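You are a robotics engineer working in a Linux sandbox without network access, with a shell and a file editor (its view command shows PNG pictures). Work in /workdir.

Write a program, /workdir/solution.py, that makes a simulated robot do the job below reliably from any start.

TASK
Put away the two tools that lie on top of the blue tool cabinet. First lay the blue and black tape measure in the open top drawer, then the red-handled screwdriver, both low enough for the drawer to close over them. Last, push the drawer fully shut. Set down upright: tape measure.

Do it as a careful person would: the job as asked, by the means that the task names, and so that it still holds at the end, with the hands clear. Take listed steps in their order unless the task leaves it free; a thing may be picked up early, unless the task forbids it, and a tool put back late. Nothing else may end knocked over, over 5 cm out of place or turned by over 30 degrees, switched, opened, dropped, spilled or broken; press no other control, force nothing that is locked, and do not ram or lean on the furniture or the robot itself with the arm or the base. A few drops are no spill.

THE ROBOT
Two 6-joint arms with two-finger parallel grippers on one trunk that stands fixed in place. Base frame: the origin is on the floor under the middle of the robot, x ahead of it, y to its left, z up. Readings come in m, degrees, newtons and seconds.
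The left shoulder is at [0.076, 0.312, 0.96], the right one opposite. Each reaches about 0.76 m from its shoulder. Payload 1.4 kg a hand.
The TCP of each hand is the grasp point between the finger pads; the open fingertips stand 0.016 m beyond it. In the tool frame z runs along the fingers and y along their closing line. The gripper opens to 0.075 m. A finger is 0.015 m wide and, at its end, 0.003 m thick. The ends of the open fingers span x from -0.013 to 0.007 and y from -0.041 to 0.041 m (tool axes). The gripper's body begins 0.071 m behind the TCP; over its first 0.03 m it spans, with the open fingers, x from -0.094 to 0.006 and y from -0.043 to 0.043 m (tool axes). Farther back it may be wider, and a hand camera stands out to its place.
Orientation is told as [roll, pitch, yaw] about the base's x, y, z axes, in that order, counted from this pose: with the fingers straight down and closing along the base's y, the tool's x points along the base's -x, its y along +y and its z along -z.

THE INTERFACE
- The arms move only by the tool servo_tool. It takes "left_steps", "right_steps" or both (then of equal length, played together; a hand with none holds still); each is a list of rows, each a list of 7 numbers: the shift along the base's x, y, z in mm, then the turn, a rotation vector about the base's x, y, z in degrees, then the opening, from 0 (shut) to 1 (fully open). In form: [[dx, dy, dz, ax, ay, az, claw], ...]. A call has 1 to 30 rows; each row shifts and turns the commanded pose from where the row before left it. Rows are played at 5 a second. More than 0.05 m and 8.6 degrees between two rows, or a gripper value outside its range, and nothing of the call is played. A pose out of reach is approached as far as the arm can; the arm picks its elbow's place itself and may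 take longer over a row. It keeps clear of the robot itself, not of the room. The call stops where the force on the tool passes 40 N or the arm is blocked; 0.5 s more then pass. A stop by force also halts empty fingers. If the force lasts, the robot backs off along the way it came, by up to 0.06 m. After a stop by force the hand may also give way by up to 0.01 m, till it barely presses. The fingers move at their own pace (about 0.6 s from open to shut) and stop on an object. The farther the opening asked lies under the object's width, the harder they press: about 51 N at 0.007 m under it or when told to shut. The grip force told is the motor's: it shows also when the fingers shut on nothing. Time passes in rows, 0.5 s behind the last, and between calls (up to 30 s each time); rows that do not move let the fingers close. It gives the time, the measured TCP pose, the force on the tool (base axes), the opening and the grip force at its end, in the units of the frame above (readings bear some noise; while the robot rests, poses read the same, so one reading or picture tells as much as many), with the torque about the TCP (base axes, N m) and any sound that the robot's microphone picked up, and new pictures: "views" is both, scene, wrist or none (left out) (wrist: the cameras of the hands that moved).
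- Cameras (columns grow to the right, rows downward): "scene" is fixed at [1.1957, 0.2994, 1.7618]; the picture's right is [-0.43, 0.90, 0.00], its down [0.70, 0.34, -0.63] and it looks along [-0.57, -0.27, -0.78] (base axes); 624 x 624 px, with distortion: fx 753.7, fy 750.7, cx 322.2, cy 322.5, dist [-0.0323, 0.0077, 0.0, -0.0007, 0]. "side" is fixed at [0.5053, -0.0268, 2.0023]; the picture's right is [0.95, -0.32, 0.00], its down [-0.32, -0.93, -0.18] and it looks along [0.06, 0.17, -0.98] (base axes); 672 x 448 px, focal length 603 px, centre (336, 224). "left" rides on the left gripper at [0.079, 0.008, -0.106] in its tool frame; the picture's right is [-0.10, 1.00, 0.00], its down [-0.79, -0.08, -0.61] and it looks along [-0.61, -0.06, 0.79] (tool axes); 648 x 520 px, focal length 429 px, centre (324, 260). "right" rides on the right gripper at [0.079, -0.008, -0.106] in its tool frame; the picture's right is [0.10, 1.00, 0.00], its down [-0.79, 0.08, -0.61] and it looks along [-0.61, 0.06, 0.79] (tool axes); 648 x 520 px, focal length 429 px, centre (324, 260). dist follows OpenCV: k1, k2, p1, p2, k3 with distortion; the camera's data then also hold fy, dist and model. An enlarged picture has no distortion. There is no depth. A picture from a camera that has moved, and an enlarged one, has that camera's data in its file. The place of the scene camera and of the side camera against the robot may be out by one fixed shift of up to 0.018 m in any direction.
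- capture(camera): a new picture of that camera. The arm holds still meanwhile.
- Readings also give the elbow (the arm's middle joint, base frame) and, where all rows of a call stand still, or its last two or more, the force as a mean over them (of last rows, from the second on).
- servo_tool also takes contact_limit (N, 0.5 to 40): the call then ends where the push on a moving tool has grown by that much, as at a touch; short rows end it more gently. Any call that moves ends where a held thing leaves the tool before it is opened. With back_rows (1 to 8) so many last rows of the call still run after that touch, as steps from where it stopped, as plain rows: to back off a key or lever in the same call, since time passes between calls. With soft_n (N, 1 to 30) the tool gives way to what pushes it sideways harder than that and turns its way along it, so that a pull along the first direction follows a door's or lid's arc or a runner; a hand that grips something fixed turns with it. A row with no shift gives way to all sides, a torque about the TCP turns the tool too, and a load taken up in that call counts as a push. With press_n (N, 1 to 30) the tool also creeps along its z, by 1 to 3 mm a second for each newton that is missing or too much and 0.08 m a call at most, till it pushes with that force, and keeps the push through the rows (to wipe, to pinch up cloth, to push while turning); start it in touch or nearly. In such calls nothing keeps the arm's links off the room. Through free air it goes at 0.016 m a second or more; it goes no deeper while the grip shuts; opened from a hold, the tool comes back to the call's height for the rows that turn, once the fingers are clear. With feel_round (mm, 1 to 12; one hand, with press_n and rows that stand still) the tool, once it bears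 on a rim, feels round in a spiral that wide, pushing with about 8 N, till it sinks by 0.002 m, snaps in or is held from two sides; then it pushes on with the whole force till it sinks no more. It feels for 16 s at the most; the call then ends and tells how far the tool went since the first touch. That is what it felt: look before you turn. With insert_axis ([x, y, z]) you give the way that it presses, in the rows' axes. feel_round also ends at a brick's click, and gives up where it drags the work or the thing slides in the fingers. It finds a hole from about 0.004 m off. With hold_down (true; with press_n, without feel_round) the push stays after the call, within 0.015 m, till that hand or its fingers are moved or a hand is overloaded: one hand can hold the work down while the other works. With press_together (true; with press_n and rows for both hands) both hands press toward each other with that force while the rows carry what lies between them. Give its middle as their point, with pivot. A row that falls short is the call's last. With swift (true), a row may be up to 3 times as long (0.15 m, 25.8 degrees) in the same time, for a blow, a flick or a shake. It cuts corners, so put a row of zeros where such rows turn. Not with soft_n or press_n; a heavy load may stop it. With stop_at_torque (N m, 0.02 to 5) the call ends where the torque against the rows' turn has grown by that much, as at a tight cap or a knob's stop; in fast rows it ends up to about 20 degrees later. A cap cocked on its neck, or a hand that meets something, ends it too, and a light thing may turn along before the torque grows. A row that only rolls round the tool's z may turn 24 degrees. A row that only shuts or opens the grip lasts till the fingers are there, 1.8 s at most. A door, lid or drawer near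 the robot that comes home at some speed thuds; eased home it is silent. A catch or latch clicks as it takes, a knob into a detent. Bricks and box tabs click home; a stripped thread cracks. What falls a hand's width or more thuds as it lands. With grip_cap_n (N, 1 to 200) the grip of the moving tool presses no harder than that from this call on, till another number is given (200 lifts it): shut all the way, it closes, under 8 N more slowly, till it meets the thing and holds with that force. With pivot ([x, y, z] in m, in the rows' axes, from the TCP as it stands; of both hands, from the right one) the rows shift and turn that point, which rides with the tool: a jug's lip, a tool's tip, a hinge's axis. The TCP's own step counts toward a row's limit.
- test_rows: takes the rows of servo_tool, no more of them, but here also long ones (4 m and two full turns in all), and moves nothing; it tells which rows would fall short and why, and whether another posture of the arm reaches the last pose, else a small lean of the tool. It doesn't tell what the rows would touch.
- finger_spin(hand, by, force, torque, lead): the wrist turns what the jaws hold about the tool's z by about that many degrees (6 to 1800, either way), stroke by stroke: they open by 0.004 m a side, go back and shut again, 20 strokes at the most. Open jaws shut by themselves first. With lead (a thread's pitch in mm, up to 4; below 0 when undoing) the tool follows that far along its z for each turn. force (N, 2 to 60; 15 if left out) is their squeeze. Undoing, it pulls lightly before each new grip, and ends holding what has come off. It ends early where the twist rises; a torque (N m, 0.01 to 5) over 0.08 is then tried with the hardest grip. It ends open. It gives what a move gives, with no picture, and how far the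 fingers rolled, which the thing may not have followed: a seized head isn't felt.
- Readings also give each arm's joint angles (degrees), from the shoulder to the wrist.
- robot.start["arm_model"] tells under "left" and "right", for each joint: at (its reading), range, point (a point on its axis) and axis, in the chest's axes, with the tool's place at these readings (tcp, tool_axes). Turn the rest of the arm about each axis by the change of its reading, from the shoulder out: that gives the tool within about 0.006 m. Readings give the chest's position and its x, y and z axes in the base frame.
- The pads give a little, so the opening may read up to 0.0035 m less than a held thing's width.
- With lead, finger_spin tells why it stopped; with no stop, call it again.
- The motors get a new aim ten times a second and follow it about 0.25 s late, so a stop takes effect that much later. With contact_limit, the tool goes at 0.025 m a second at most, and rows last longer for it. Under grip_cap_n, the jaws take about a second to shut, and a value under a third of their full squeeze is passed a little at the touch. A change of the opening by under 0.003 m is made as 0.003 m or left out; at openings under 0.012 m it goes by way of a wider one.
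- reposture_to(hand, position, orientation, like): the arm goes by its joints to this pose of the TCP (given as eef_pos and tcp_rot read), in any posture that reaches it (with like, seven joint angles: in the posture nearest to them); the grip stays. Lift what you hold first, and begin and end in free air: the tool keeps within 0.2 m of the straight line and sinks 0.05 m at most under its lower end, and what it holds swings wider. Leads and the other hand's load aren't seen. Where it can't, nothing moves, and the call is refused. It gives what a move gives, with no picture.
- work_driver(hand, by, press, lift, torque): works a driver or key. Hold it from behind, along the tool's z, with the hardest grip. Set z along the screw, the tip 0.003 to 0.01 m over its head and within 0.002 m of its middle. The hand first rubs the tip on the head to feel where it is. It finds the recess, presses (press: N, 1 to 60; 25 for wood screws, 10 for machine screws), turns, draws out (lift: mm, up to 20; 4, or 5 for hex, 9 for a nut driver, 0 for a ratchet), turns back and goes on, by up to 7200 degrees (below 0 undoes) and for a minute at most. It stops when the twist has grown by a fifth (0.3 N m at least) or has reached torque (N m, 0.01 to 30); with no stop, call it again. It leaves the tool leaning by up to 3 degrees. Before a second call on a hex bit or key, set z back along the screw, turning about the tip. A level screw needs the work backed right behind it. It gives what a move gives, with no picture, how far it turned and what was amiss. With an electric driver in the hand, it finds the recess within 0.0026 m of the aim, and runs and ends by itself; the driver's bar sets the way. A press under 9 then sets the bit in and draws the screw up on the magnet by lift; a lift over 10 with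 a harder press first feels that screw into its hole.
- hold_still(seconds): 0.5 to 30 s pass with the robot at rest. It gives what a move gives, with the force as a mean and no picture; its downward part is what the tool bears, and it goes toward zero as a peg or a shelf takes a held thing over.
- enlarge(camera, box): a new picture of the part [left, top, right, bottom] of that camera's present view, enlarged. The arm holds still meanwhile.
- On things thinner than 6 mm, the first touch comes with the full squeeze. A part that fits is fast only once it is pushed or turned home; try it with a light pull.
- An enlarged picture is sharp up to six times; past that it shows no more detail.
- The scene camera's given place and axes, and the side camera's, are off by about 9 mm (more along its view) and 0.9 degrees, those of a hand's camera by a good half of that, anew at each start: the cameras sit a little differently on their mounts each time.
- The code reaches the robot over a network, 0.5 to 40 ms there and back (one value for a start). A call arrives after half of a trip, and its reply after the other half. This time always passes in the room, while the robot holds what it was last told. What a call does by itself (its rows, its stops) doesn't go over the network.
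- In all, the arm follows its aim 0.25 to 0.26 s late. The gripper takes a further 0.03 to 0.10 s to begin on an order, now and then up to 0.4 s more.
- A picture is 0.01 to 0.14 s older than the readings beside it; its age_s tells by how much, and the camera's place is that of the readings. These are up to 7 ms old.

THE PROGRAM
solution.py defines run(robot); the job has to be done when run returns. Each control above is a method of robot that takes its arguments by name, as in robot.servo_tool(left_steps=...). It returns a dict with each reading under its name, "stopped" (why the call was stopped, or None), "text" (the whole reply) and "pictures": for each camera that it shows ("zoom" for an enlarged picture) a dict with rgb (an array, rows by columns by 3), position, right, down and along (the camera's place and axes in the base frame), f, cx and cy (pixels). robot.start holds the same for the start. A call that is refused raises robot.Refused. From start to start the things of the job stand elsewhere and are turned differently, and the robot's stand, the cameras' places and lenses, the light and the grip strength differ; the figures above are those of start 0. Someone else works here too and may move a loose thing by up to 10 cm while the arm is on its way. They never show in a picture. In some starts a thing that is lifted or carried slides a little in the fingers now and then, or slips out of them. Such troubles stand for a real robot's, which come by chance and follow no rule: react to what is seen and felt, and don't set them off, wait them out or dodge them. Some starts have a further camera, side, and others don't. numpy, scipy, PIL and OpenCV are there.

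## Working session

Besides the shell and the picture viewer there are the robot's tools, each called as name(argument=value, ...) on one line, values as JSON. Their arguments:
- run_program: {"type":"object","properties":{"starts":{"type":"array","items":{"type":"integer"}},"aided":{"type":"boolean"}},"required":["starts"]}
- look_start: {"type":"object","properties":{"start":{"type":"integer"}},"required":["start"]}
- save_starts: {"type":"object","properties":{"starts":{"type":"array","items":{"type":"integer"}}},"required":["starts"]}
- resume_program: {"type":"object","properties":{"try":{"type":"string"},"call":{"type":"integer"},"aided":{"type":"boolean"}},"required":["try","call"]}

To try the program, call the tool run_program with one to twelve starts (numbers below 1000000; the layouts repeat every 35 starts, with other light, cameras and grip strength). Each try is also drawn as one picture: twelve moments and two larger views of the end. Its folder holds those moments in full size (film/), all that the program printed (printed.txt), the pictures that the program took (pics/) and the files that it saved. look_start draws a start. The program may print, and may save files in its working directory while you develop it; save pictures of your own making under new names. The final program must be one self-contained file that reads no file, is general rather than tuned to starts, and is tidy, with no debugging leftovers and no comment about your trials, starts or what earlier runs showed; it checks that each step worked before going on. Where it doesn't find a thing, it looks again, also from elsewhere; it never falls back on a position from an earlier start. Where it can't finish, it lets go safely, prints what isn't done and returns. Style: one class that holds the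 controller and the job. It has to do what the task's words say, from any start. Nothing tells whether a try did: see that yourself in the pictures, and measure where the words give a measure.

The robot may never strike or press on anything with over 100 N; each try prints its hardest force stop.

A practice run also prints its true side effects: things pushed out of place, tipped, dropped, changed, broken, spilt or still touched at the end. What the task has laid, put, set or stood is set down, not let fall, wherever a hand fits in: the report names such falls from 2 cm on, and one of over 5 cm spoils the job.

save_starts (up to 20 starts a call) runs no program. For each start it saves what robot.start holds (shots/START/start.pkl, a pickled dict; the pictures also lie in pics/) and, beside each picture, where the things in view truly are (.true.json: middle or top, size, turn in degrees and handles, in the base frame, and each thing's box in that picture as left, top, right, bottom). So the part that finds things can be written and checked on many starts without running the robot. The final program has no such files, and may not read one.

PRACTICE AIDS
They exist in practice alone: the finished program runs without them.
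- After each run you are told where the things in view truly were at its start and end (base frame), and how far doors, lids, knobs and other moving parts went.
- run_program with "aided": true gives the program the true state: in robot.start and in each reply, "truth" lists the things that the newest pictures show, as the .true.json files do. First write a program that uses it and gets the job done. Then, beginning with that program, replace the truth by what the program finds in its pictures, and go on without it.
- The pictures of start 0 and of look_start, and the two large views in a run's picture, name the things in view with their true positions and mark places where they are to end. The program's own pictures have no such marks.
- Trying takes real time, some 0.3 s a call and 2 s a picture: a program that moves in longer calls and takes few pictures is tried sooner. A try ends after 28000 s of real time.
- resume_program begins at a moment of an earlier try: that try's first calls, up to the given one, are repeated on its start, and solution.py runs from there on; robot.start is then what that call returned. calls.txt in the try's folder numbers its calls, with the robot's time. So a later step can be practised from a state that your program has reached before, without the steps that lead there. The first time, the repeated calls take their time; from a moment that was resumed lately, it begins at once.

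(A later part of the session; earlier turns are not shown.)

```bash
cd /workdir; wc -l parts/*.py; cat parts/p4_plans.py
```

```text
  234 parts/p1_geometry.py
  294 parts/p2_vision.py
  215 parts/p3_things.py
  181 parts/p4_plans.py
  364 parts/p5_job.py
  507 parts/p6_job.py
 1795 total

# ---------------------------------------------------------------- grips and strokes

SPAN = {TAPE: OPEN, SCREWDRIVER: OPEN, RULER: 0.056}  # the fingers' gap before a grasp
RELEASE = 0.052                                       # their gap on letting go
APPROACH, HOVER = 0.075, 0.135                        # the straight ways to a grasp and down into the drawer
BITE = 0.012                                          # how far the fingertips pass the ruler in a firm grip
ROOMY, TIGHT = 0.009, 0.004                           # the least room that a plan may leave, at first and at last
NO_LOAD = np.zeros((0, 4))
SINKING, SHUTTING = np.array([0, 0, -1.0]), np.array([0, 1.0, 0])


def leaning(heading, tilt):
    """Tool orientations: the fingers point down and lean toward the heading, and they close across it."""
    return turn(Z, heading) @ turn(Y, -np.asarray(tilt, float)) @ DOWN


def fingertip_drop(tool, gap):
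    """How far the lowest corner of the fingertips lies below the TCP."""
    corners = np.stack(grid((0.003, -0.01), (-gap / 2, gap / 2), [0.016]), -1)
    return -(corners @ tool[..., 2, :3, None])[..., 0].min(-1)


def finger_front(hand, tool):
    """How far the shut fingers reach ahead of the TCP, into the cabinet, at the height of the drawer's pull."""
    spheres = np.vstack(gripper_parts(hand, 0)[:2])
    spheres = moved_spheres(tool, np.linspace(spheres[:-1], spheres[1:], 5).reshape(-1, 4))
    level = np.abs(spheres[..., 2] - PULL_HEIGHT) < 0.011
    return np.where(level, spheres[..., 1] + spheres[..., 3] - tool[..., None, 1, 3], -0.03).max(-1)


def bite(in_hand):
    """How far the fingertips reach beyond the lower face of the ruler, given its pose in the tool."""
    return -carry(inverse(in_hand), [FINGERTIP])[0, 2] - HALF[RULER][2]


def raised(pose, heights):
    """Each pose at each of these heights above itself, along a new last axis."""
    return shift(0, 0, np.asarray(heights, float)) @ pose[..., None, :, :]


def backed(pose, distances):
    """Each tool pose drawn back along the fingers by each of these distances, along a new last axis."""
    return pose[..., None, :, :] @ shift(0, 0, -np.asarray(distances, float))


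def apart(poses, pose):
    """How far the gripper has to go from the pose to each of the poses."""
    points = [(0, 0, 0), (0.08, 0, -0.12), (-0.08, 0, -0.07)]
    return np.linalg.norm(carry(poses, points) - carry(pose, points), axis=-1).max(-1)


def grips(name):
    """Tool poses in the thing's frame before and after the fingers have squared it, and how poor each is."""
    if name == RULER:
        tilts, spots = (45, 40, 50, 35, 55, 30, 60, 20, 10), (0.022, 0.036, 0.05, 0.075, 0.1, 0.13)
        tilt, spot, depth = grid(tilts, spots, (BITE, 0))
        tool = shift(spot - HALF[RULER][0], 0, -HALF[RULER][2] - depth) @ leaning(0, tilt) @ shift(*-FINGERTIP)
        return tool, tool, np.minimum(np.abs(tilt - 45) / 5 + np.abs(spot - 0.022) / 0.03, 3) + 3 * (depth == 0)
    tilts, spots = (np.arange(20, 56, 5), range(3)) if name == TAPE else (np.arange(10, 66, 5), range(5))
    end, slant, bank, tilt, spot = grid((0, 180), np.arange(-30, 31, 7.5), (-8, 0, 8), tilts, spots)
    tool = leaning(end, tilt)
    askew = turn(Z, slant) @ turn(X, bank) @ tool
    if name == TAPE:
        point = shift(-0.01 * (spot == 2) * np.cos(np.radians(end)), 0, 0.009 * spot - 0.003)
    else:
        along = np.choose(spot, (-0.046, -0.054, -0.062, -0.078, -0.015))
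        point = shift(along, 0, fingertip_drop(askew, OPEN) - HALF[name][2] + 0.002)
    cost = (slant / 25) ** 2 + (bank / 10) ** 2 + ((tilt - 32) / 33) ** 2 + np.choose(spot, (0.3, 0.45, 0.6, 2, 3))
    return point @ askew, point @ tool, cost


# Seen from above, as complex numbers: the centre of friction, its radius, and the circles that make up the outline,
# with their radii and the heights up to which the ruler's edge takes hold of them.
FOOTPRINT = {TAPE: (0.0, 0.034, np.add(*grid((-0.026, 0, 0.026), (-0.007j, 0.007j))), np.full(6, 0.008), np.ones(6)),
             SCREWDRIVER: (-0.016, 0.015, np.r_[np.linspace(-0.086, -0.012, 6), np.linspace(0.006, 0.097, 14)] + 0j,
                           np.r_[0.016, 0.016, 0.015, 0.015, 0.014, 0.012, np.full(14, 0.004)],
                           np.r_[np.full(6, 0.02), np.linspace(0.012, 0.007, 14)])}


def pushed(name, centre, facing, stroke, friction):
    """Where a thing's centre of friction goes, and how it faces, as the ruler moves along each stroke.

    The strokes tell, step by step, where the ruler's far end is, which way it points, and its height and gradient."""
    middle, radius, circles, radii, tops = FOOTPRINT[name]
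    tips, directions, heights, gradient = stroke
    strokes = np.arange(len(tips))
    centre, facing = np.broadcast_to(centre, len(tips)), np.broadcast_to(facing, len(tips))
    centres, facings = [centre], [facing]
    for tip, along, height, motion in zip(tips.T[1:], directions.T[1:], heights.T[1:], np.diff(tips).T):
        for _ in range(2):
            spots = (centre[:, None] + facing[:, None] * (circles - middle) - tip[:, None]) / along[:, None]
            away = spots - np.minimum(spots.real, 0)
            edge = np.maximum(height, 0)[:, None] - gradient * np.minimum(spots.real, 0)
            depth = np.where(edge < tops, radii + 0.0015 - np.abs(away), 0)
            deepest = strokes, depth.argmax(1)
            normal = np.exp(1j * np.angle(away[deepest])) * along
            lever = facing * (circles - middle)[deepest[1]] - radii[deepest[1]] * normal
            turning = (normal * lever.conj()) / radius
            push = np.maximum(depth[deepest], 0) / (1 + turning.imag ** 2)
            slip = (motion / normal).imag - push * turning.imag * turning.real
            drag = np.clip(slip / (1 + turning.real ** 2), -friction * push, friction * push)
            centre = centre + normal * (push + 1j * drag)
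            facing = facing * np.exp(1j * (push * turning.imag + drag * turning.real) / radius)
            motion = 0 * motion
        centres.append(centre)
        facings.append(facing)
    return np.transpose(centres), np.transpose(facings)


def on_mat(name, pose):
    """A thing's centre of friction and the way it faces."""
    facing = np.exp(1j * np.radians(place_of(pose)[..., 2]))
    return pose[..., 0, 3] + 1j * pose[..., 1, 3] + facing * FOOTPRINT[name][0], facing


def shortfall(centres, facings, goals):
    """How far a thing has to be pushed and turned to lie amid the goals."""
    distances = np.abs(centres[:, None] - goals[0]) + 0.06 * np.abs(np.angle(facings[:, None] / goals[1]))
    return np.sort(distances)[:, :8].mean(1)


# A stroke's numbers: the ruler's angle to the arm, how far its end passes the thing, the angle between the stroke and
# the ruler's normal, the stroke's length, how far the ruler turns on the way, its slope and its lean.
STROKE_LOW = np.array([-120, -0.01, -45, 0.03, -30, 3, 0])
STROKE_HIGH = np.array([120, 0.11, 45, 0.15, 30, 10, 30])
STANDOFF = 0.018


def strokes(name, centre, facing, axis, numbers, steps):
    """The strokes with these numbers, and the poses of the ruler on its edge along them.

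    The ruler's far end bears lightly on the mat, but for where the ruler has to pass over the rim."""
    angle, overshoot, swerve, length, twist, slope, lean = np.clip(numbers, STROKE_LOW, STROKE_HIGH).T[..., None]
    middle, _, circles, radii, _ = FOOTPRINT[name]
    side, share, gradient = np.where(angle > 0, 1, -1), np.linspace(0, 1, steps), np.tan(np.radians(slope))
    along = np.exp(1j * (np.angle(centre - axis) + np.radians(angle)))
    spots = facing * (circles - middle) / along
    behind = np.where(spots.real - radii < overshoot + STANDOFF, radii - side * spots.imag, 0).max(1, keepdims=True)
    heading = 1j * side * np.exp(1j * side * np.radians(swerve))
    tips = centre + along * (overshoot - 1j * side * (behind + STANDOFF) + heading * length * share)
    directions = along * np.exp(1j * side * np.radians(twist) * share)
    back = np.linspace(0, 0.2, 11)
    edge = tips[..., None] - back * directions[..., None]
    off_mat = (np.abs(edge.real) > HALF_WIDTH - 0.022) | (np.abs(edge.imag - DEPTH / 2) > DEPTH / 2 - 0.022)
    heights = np.where(off_mat, 0.011 - back * gradient[..., None], -1).max(-1, initial=-0.005)
    attitude = turn(Z, np.degrees(np.angle(directions))) @ turn(Y, slope) @ turn(X, -side * (90 - lean))
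    corner = shift(-HALF[RULER][0], -side * HALF[RULER][1], 0)
    return (tips, directions, heights, gradient), shift(tips.real, tips.imag, TOP + heights) @ attitude @ corner


def stroke_cost(name, centre, facing, axis, numbers, goals, others):
    """What is left to do after each stroke, over the likely errors; more if the thing is jammed or missed."""
    (tips, directions, heights, gradient), _ = strokes(name, centre, facing, axis, numbers, 40)
    middle, _, circles, radii, _ = FOOTPRINT[name]
    costs = []
    for slide, skew, friction in ((0.016, 5, 0.2), (-0.006, -5, 0.2), (0.016, -5, 0.5), (-0.006, 5, 0.5)):
        centres, facings = pushed(name, centre + slide * directions[:, 0], facing * np.exp(1j * np.radians(skew)),
                                  (tips, directions, heights + 0.004 * (skew > 0), gradient), friction)
        spots = centres[:, ::13, None] + facings[:, ::13, None] * (circles - middle)
        spheres = np.stack(np.broadcast_arrays(spots.real, spots.imag, TOP + 0.015, radii), -1)
        room = np.minimum(room_within(spheres, surface_bounds(TOP, 0)), gaps(spheres, others).min(-1))
        cramped = np.maximum(0.04 - room, 0)
        too_far = np.maximum(np.abs(centres[:, -1] - axis) - 0.88, 0)
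        left = shortfall(centres[:, -1], facings[:, -1], goals) + 4 * too_far
        still = np.maximum(0.04 - np.abs(spots[:, -1] - spots[:, 0]).max(1), 0)
        costs.append(left + 2 * cramped[:, -1] + 2 * (cramped.max(1) - cramped[:, 0]) + 1.5 * still)
    passing = np.abs(tips - centres) * gradient + np.maximum(heights, 0)
    too_high = np.maximum(passing[:, 10:].mean(1) - 0.008, 0)
    return (np.mean(costs, 0) + np.max(costs, 0)) / 2 + 0.05 * np.abs(tips[:, -1] - tips[:, 0]) + 6 * too_high


def paced(hand, corners, pace):
    """Joint angles along a path through the corners, a row apart: the hand goes about pace metres in each."""
    fine = np.vstack([np.linspace(one, other, 40) for one, other in zip(corners, corners[1:])])
    tools = links(hand, fine)[3]
    points = carry(tools, [(0, 0, 0), (0.2, 0, -0.15), (-0.1, 0, 0.1), (0, 0.2, -0.15)])
    effort = np.r_[0, np.cumsum(np.linalg.norm(np.diff(points, axis=0), axis=-1).max(1) / pace + 1e-9)]
    share = np.linspace(0, 1, int(effort[-1] * 1.2) + 3)[1:]
    eased = effort[-1] * (share - 0.2 * np.sin(2 * np.pi * share) / (2 * np.pi))
    return np.transpose([np.interp(eased, effort, angles) for angles in fine.T])
```

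```bash
cd /workdir; cat parts/p5_job.py
```

```text
# ---------------------------------------------------------------- the job

class Setback(Exception):
    """A step has not worked; the job looks again and goes on from what it then sees."""


class Job:
    """The controller of the arms and cameras, and the job that is done with them."""

    def __init__(self, robot):
        self.robot, self.state = robot, robot.start
        self.random = np.random.default_rng(0)
        self.hand = HANDS[0]                                   # the hand that is at work
        self.base = {}                                         # the robot's pose, as each arm has it
        self.offset = {hand: np.zeros(6) for hand in HANDS}    # true joint angles less those read
        self.mount = {hand: np.eye(4) for hand in HANDS}       # true pose of the hand's camera in its given one
        self.lead = {hand: np.zeros(6) for hand in HANDS}      # how far the command runs ahead for friction
        self.command = {hand: links(hand, self.read_joints(hand))[3] for hand in HANDS}
        self.claw = {hand: 1.0 for hand in HANDS}
        self.calibrated = set()
        self.cameras = {}                                      # true poses of the fixed cameras
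        self.opening = None                                    # how far the drawer stands out
        self.things = {}                                       # poses of the things that lie about
        self.fallen = {}                                       # where things slipped out that still lie as they fell
        self.held, self.in_hand = None, None                   # what the hand holds, and its pose in the tool
        self.taken_from = None                                 # where that lay
        self.ruler_home, self.borrowed = np.eye(4), False      # where the ruler belongs, and whether it is away
        self.firm = False                                      # whether it lies deep enough in the fingers for raking
        self.leeway = ROOMY                                    # the least room that a plan may leave
        self.raked = {TAPE: 0, SCREWDRIVER: 0}                 # how many strokes each thing has had
        self.stroke = STROKE_LOW                               # the stroke that was planned last

    # ------------------------------------------------------------ where the arm is and may go

    def read_joints(self, hand):
        return np.delete(np.array(self.state[f'{hand}_joint angles'], float), 2)

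    def joints(self, hand=None):
        hand = hand or self.hand
        return self.read_joints(hand) + self.offset[hand]

    def tool(self):
        return self.base[self.hand] @ links(self.hand, self.joints())[3]

    def gap(self, hand=None):
        return self.state[f'{hand or self.hand}_finger_gap']

    def solve(self, poses):
        return joints_for(self.hand, inverse(self.base[self.hand]) @ poses, self.offset[self.hand])

    def obstacles(self, without=(), opening=None):
        """The cabinet, the trunk, the other arm and the things, but for those named."""
        other = OTHER_HAND[self.hand]
        other_arm = [self.base[other] @ link for link in links(other, self.joints(other))]
        return ([(np.eye(4), boxes) for boxes in room_boxes(self.opening if opening is None else opening)]
                + [(self.base[self.hand], TRUNK), *zip(other_arm, LINK_BOXES)]
                + [(pose, BOXES[name]) for name, pose in self.things.items() if name not in without])

    def clearance(self, joints, obstacles, gap=None, load=None, grounded=False):
        """How far the arm in each posture keeps from the obstacles, with a load of spheres in the tool's frame.

        Grounded fingers and loads may come close to the first obstacle, the surfaces that things lie on."""
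        base = self.base[self.hand]
        parts = arm_parts(self.hand, joints, self.gap() if gap is None else gap, base)
        if load is None and self.held:
            load = moved_spheres(self.in_hand, CARRIED[self.held])
        low = parts[:2] + ([] if load is None else [moved_spheres(base @ links(self.hand, joints)[3], load)])
        return np.minimum(gaps(np.concatenate(low, -2), obstacles[grounded:]).min(-1),
                          gaps(np.concatenate(parts[2:], -2), obstacles).min(-1))

    def merit(self, paths, obstacles, gap, load=None):
        """Rates each path of tool poses by its room to the joints' limits and to obstacles; -inf for too little."""
        joints, margin = self.solve(paths)
        margin, room = margin.min(-1), np.zeros(len(paths))
        possible = np.flatnonzero(margin > 3)
        for batch in np.array_split(possible, len(possible) // 200 + 1):
            room[batch] = self.clearance(joints[batch], obstacles, gap, load, True).min(-1, initial=1)
        return np.where(room > self.leeway, np.minimum(margin, 12) / 12 + np.minimum(room, 0.025) / 0.0125, -np.inf)

    def postures(self, count, margin):
        """Random postures over the cabinet and its drawer that keep that far from everything."""
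        axis = carry(inverse(self.base[self.hand]), [(0, 0, TOP)])[0] - YAW_AXIS[self.hand]
        facing = MIRROR[self.hand] * np.degrees(np.arctan2(axis[1], axis[0]))
        joints = self.random.uniform((facing - 40, -20, 30, -50, 35, -100), (facing + 40, 55, 130, 82, 145, 100),
                                     (count, 6))
        tools = self.base[self.hand] @ links(self.hand, joints)[3]
        joints = joints[(tools[:, 2, 3] > TOP) & (tools[:, 2, 3] < 1.25) & (tools[:, 2, 2] < 0.3)]
        return joints[self.clearance(joints, self.obstacles()) > margin]

    def route(self, goal, margin):
        """The corners of a free path in joint space from where the arm is to the goal."""
        obstacles, ends = self.obstacles(), np.array([self.joints(), goal])
        room = self.clearance(ends, obstacles) - 0.003

        def free(one, other):
            path = np.linspace(one, other, int(np.abs(other - one).max() / 1.5) + 2)
            from_ends = np.abs(path[:, None] - ends).max(2)
            return (self.clearance(path, obstacles) > np.minimum((room + 0.0005 * from_ends).min(1), margin)).all()

        if free(*ends):
            return ends
        between = ends[0] + self.random.uniform(0, 1, (500, 1)) * (ends[1] - ends[0])
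        between = between + self.random.normal(size=(500, 6)) * self.random.uniform(3, 18, (500, 1))
        between = between[self.solve(self.base[self.hand] @ links(self.hand, between)[3])[1] > 3]
        between = between[self.clearance(between, obstacles) > margin][:120]
        nodes = np.vstack([ends, between, self.postures(150, margin)])
        lengths, proven = np.linalg.norm(nodes[:, None] - nodes, axis=2) + 10, set()
        for _ in range(400):
            before, order = shortest_path(lengths, indices=1, return_predecessors=True)[1], [0]
            while before[order[-1]] >= 0:
                order.append(before[order[-1]])
            if len(order) == 1:
                break
            for edge in zip(order, order[1:]):
                if edge not in proven and not free(*nodes[list(edge)]):
                    lengths[edge] = lengths[edge[::-1]] = np.inf
                    break
                proven.add(edge)
            else:
                return nodes[order]
        raise Setback('there is no free way for the arm')

    # ------------------------------------------------------------ moving

    def play(self, path, steer=True, **options):
        """Moves the arm through the postures, one a row; tells whether a touch has stopped it.

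        In free air it steers: how far the arm then falls short is made up for in later moves."""
        hand, last, rows = self.hand, self.joints(), []
        for joints in path:
            self.lead[hand] = np.clip(self.lead[hand] + 3 * (joints - last), -FRICTION, FRICTION)
            last, aim = joints, links(hand, joints - self.offset[hand] + self.lead[hand])[3]
            step = difference(aim, self.command[hand])
            count = int(max(np.linalg.norm(step[:3]) / 0.14, np.linalg.norm(step[3:]) / 0.047)) + 1
            rows += [(np.r_[1000 * step[3:], np.degrees(step[:3])] / count).tolist() + [self.claw[hand]]] * count
            self.command[hand] = aim
        for first in range(0, len(rows), 30):
            self.state = self.robot.servo_tool(**{f'{hand}_steps': rows[first:first + 30]}, **options)
            short = any('out of reach' in key for key in self.state)
            LOG('  play', len(rows), options or '', 'tcp', self.tool()[:3, 3].round(4), 'err', (1000 * difference(self.tool(), self.base[hand] @ links(hand, last)[3])[3:]).round(1), 'F', self.state[f'{hand}_force'], 'gap', self.gap(), EXTRA(self.state))
            if self.state['stopped'] or short:
                self.lead[hand] = np.zeros(6)
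                self.command[hand] = links(hand, self.read_joints(hand))[3]
                self.check_grip()
                if 'contact_limit' not in options or short:
                    raise Setback(f"the arm has not got through: {self.state['stopped'] or 'out of reach'}")
                return True
        if steer:
            trailing = difference(links(hand, self.read_joints(hand) + self.lead[hand])[3], self.command[hand])
            self.command[hand] = advance(self.command[hand], 0.7 * trailing)
        self.check_grip()
        return False

    def check_grip(self):
        if self.held and self.gap() < 0.02:
            name, self.held = self.held, None
            self.fallen[name] = self.tool() @ self.in_hand
            self.note_ruler()
            raise Setback(f'the {name} has slipped out of the fingers')

    def level_route(self, goal):
        """The postures along a path to the tool pose on which a held tool stays low and level, if there is one."""
        start = self.tool()
        poses = advance(start, np.linspace(0, 1, 30)[:, None] * difference(goal, start))
        for height in max(start[2, 3], goal[2, 3]) + np.arange(0, 0.04, 0.01):
            poses[:, 2, 3] = height
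            joints, margin = self.solve(np.concatenate([[start], poses, [goal]]))
            if margin[1:-1].min() > 1 and self.clearance(joints[1:-1], self.obstacles()).min() > 0.018:
                return joints
        return None

    def travel(self, goal, margin=0.025):
        """Goes round whatever is in the way to a tool pose, or to a posture."""
        corners = self.level_route(goal) if self.held in (TAPE, SCREWDRIVER) else None
        LOG('  level', corners is not None) if self.held in (TAPE, SCREWDRIVER) else 0
        if corners is None:
            corners = self.route(self.solve(goal)[0] if np.ndim(goal) == 2 else goal, margin)
        self.play(paced(self.hand, corners, 0.025 if self.held else 0.035))

    def glide(self, pose, pace=0.015, **options):
        """Goes to the tool pose in a straight line; tells whether a touch has stopped it."""
        start = self.tool()
        step = difference(pose, start)
        count = int(max(np.linalg.norm(step[3:]), 0.25 * np.linalg.norm(step[:3])) / pace) + 1
        joints, margin = self.solve(advance(start, np.arange(1, count + 1)[:, None] / count * step))
        if margin[-1] < -3:
            raise Setback('a pose is out of reach')
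        return self.play(joints, **options)

    def settle(self, pose, pace=0.015, tolerance=0.003):
        """Goes to the tool pose in a straight line, and makes up for what the soft joints fall short."""
        for _ in range(4):
            self.glide(pose, pace)
            miss = difference(pose, self.tool())
            if np.linalg.norm(miss[3:]) < tolerance and np.linalg.norm(miss[:3]) < 0.02:
                break

    def feel(self, pose, depth, way=SINKING, lag=0.008):
        """Steps that way to the pose and at most depth beyond, till the hand lags; gives how far short of it it is.

        The joints also stick in free air, so the lag has to be the greater, the earlier it comes."""
        short = (pose - self.tool())[:3, 3] @ way
        for left in np.arange(short - 0.006, -depth, -0.005):
            struck = self.play([self.solve(shift(*-left * way) @ pose)[0]], steer=False, contact_limit=30)
            short = (pose - self.tool())[:3, 3] @ way
            LOG('  sink', round(left, 4), round(short - left, 4))
            if struck or short - left > lag + np.clip(0.6 * short, 0, 0.01):
                break
        LOG('touch', round(short, 4), 'lag', round(short - left, 4), (1000 * difference(self.tool(), pose)[3:]).round(1))
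        return short

    def set_fingers(self, gap):
        self.claw[self.hand] = min(gap / OPEN, 1.0)
        self.state = self.robot.servo_tool(**{f'{self.hand}_steps': [[0.0] * 6 + [self.claw[self.hand]]] * 3})
        LOG('  fingers', gap, self.gap(), self.state[f'{self.hand}_finger_force'], EXTRA(self.state))

    # ------------------------------------------------------------ looking

    def picture(self, camera):
        """A new view from that camera, with the arms marked in it."""
        reply = self.robot.capture(camera=camera)
        LOGSTATE(self, reply)
        view = view_of(reply['pictures'][camera])
        if camera in HANDS:
            view['joints'] = self.read_joints(camera)
            view['in_tool'] = inverse(links(camera, view['joints'])[3]) @ view['given']
            view['pose'] = self.tool() @ view['in_tool']
            cover(view, arm_parts(camera, self.joints(), self.gap(), self.base[camera])[:3], 0.007)
            view['pose'] = view['pose'] @ self.mount[camera]
        elif camera in self.cameras:
            view['pose'] = self.cameras[camera]
        for hand in set(HANDS) - {camera}:
            cover(view, arm_parts(hand, self.joints(hand), self.gap(hand), self.base.get(hand, np.eye(4))), 0.008)
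        return view

    def outline(self, view):
        return cabinet_outline(view, self.opening)

    def look(self):
        """New views from the fixed cameras and the working hand's, ready to find things in."""
        LOGLOOK(self)
        views = [self.picture(camera) for camera in (*self.cameras, self.hand)]
        edges_only = self.without(views[-1], [self.held] if self.held else [])
        register(edges_only, self.outline, (4, 2), edges_only['pose'], (0.2, 0.2, 0.2, 0.002, 0.002, 0.002))
        LOG('look', round(edges_only['share'], 2), edges_only['count'], (difference(edges_only['pose'], views[-1]['pose']) * np.repeat([57.3, 1000], 3)).round(1))
        if edges_only['share'] > 0.6:
            views[-1]['pose'] = edges_only['pose']
        for view in views:
            prepare(view, self.opening)
        return views

    def without(self, view, names):
        """The view, with the named things marked as hiding what is behind them."""
        view = dict(view, hidden=view['hidden'].copy())
        cover(view, [moved_spheres(pose, BODY[name]) for name, pose in self.things.items() if name in names], 0.007)
        if self.held and self.held in names:
            cover(view, [moved_spheres(self.tool() @ self.in_hand, CARRIED[self.held])], 0.007)
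        return view

    def find_cabinet(self):
        """Finds the cabinet, and with it the true poses of the fixed cameras."""
        names = [camera for camera in self.robot.start['pictures'] if camera not in HANDS]
        for attempt in range(4):
            views = [self.picture(camera) for camera in names]
            guesses = np.concatenate([cabinet_guesses(view, (4 + 2 * attempt) // len(views)) for view in views])
            guess = best_fit(views, guesses, self.random)[0]
            _, self.opening, views = best_fit(views, raised(guess, np.linspace(-0.03, 0.03, 5)), self.random)
            LOG('cabinet', self.opening, [round(view['share'], 2) for view in views])
            good = {name: view for name, view in zip(names, views) if view['share'] > 0.7 and view['count'] > 80}
            if good:
                break
            self.step_aside()
        else:
            raise Setback('the cabinet cannot be found')
        middle = shift(0, 0, TOP)
        places = np.array([place_of(view['given'] @ inverse(view['pose']) @ middle) for view in good.values()])
        places[:, 2] = places[0, 2] + wrap(places[:, 2] - places[0, 2])
        self.base = {hand: inverse(flat(places.mean(0))) for hand in HANDS}
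        self.cameras = {name: view['pose'] for name, view in good.items()}

    def step_aside(self):
        """Raises both hands a little and draws them in, out of the fixed cameras' way."""
        for self.hand in HANDS:
            joints = self.joints()
            tool = links(self.hand, joints)[3]
            high = joints_for(self.hand, shift(0, 0, max(1.02 - tool[2, 3], 0)) @ tool)[0]
            self.play(paced(self.hand, [joints, high, np.r_[high[0], max(high[1] - 12, -30), high[2:]]], 0.02))

    def rise(self):
        """Lifts the hand straight up, above the cabinet's top."""
        tool = self.tool()
        poses = raised(tool, np.arange(0, 1.03 - tool[2, 3], 0.005))
        poses = poses[self.solve(poses)[1] > 1]
        if len(poses):
            self.glide(poses[-1], 0.02)

    def vantages(self, points):
        """Postures that keep well clear of everything, the camera's poses, and which points it has in view."""
        view = self.without(self.picture(self.hand), [self.held] if self.held else [])
        joints = self.postures(5000, 0.03 if self.hand in self.calibrated else 0.055)
        cameras = self.base[self.hand] @ links(self.hand, joints)[3] @ view['in_tool'] @ self.mount[self.hand]
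        return joints, cameras, in_picture(view, points, cameras)

    def calibrate(self):
        """Looks at the cabinet from several postures, to learn where the hand and its camera truly are."""
        a = HALF_WIDTH
        along, y = grid(np.linspace(-a, a, 14), (0, DEPTH, -self.opening))
        x, across_top = grid((-a, a), np.linspace(0, DEPTH, 12))
        points = np.c_[np.r_[along, x], np.r_[y, across_top], np.r_[np.where(y < 0, 0.925, RIM), np.full(len(x), RIM)]]
        joints, cameras, seen = self.vantages(points)
        worth = np.sqrt(seen[:, :len(y)].sum(1) * seen[:, len(y):].sum(1)) * np.clip(cameras[:, 2, 3] - TOP, 0, 0.18)
        novelty, views = np.full(len(joints), 60.0), []
        for _ in range(14):
            choice = joints[(worth * novelty ** 0.7).argmax()]
            novelty = np.minimum(novelty, np.linalg.norm((joints - choice) * (1.2, 1, 0.7, 0.7, 1, 0.5), axis=1))
            self.travel(choice, 0.045)
            view, tcp = self.picture(self.hand), self.tool()[:3, 3]
            align(view, self.outline, view['pose'], tcp, (2.2, 2.2, 2.2, 0.012, 0.012, 0.008), self.random)
            register(view, self.outline, (5, 3), view['pose'], (1, 1, 1, 0.008, 0.008, 0.008))
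            LOG('calib', choice.round(), round(view['share'], 2), view['count'])
            views += [view] if view['share'] > 0.7 and view['count'] > 70 else []
            if len(views) >= 7 and self.adjust(views):
                self.calibrated.add(self.hand)
                return
        raise Setback("the hand's camera does not make out the cabinet")

    def adjust(self, views):
        """Fits the robot's pose, the joints' offsets, the camera's mount and the opening to the hand's views."""
        hand, base, opening, middle = self.hand, self.base[self.hand], self.opening, shift(0, 0, TOP)
        scale = np.r_[np.radians((0.5, 0.5, 1)), 0.02, 0.02, 0.004, (0.4, 1, 1, 2, 1.5, 3),
                      np.radians((0.4, 0.4, 0.4)), 0.004, 0.004, 0.007, 0.005]
        read, in_tool = (np.array([view[key] for view in views]) for key in ('joints', 'in_tool'))

        def model(numbers):
            values = numbers * scale
            return middle @ nudge(values[:6]) @ inverse(middle) @ base, values[6:12], nudge(values[12:18]), values[18]

        def cameras(numbers):
            robot, offset, mount, _ = model(numbers)
            return robot @ links(hand, read + offset)[3] @ in_tool @ mount

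        def errors(numbers, width):
            misses = []
            for view, camera in zip(views, cameras(numbers)):
                points, *found = view['edges']
                drawn_out = np.outer(points[:, 1] < -0.05, (0, model(numbers)[3], 0))
                misses.append(edge_errors(view, (points - drawn_out, *found), camera))
            return np.r_[0.3 * softened(np.concatenate(misses), width), numbers]

        numbers = np.zeros(len(scale))
        for width, reach in ((20, 0), (5, 0), (1.5, 6), (1.2, 4), (1.2, 3)):
            numbers = least_squares(errors, numbers, max_nfev=12, args=(width,)).x
            for view, camera in zip(views, cameras(numbers)):
                if reach:
                    view['pose'] = camera
                    match_edges(view, self.outline, reach)
        shares = [view['share'] for view in views]
        LOG('adjust', np.round(shares, 2), (numbers * scale * np.r_[[57.3] * 3, [1000] * 3, [1] * 6, [57.3] * 3, [1000] * 4]).round(1))
        if np.median(shares) < 0.6:
            return False
        self.base[hand], self.offset[hand], self.mount[hand], further = model(numbers)
        self.opening = opening + further
        return True
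```

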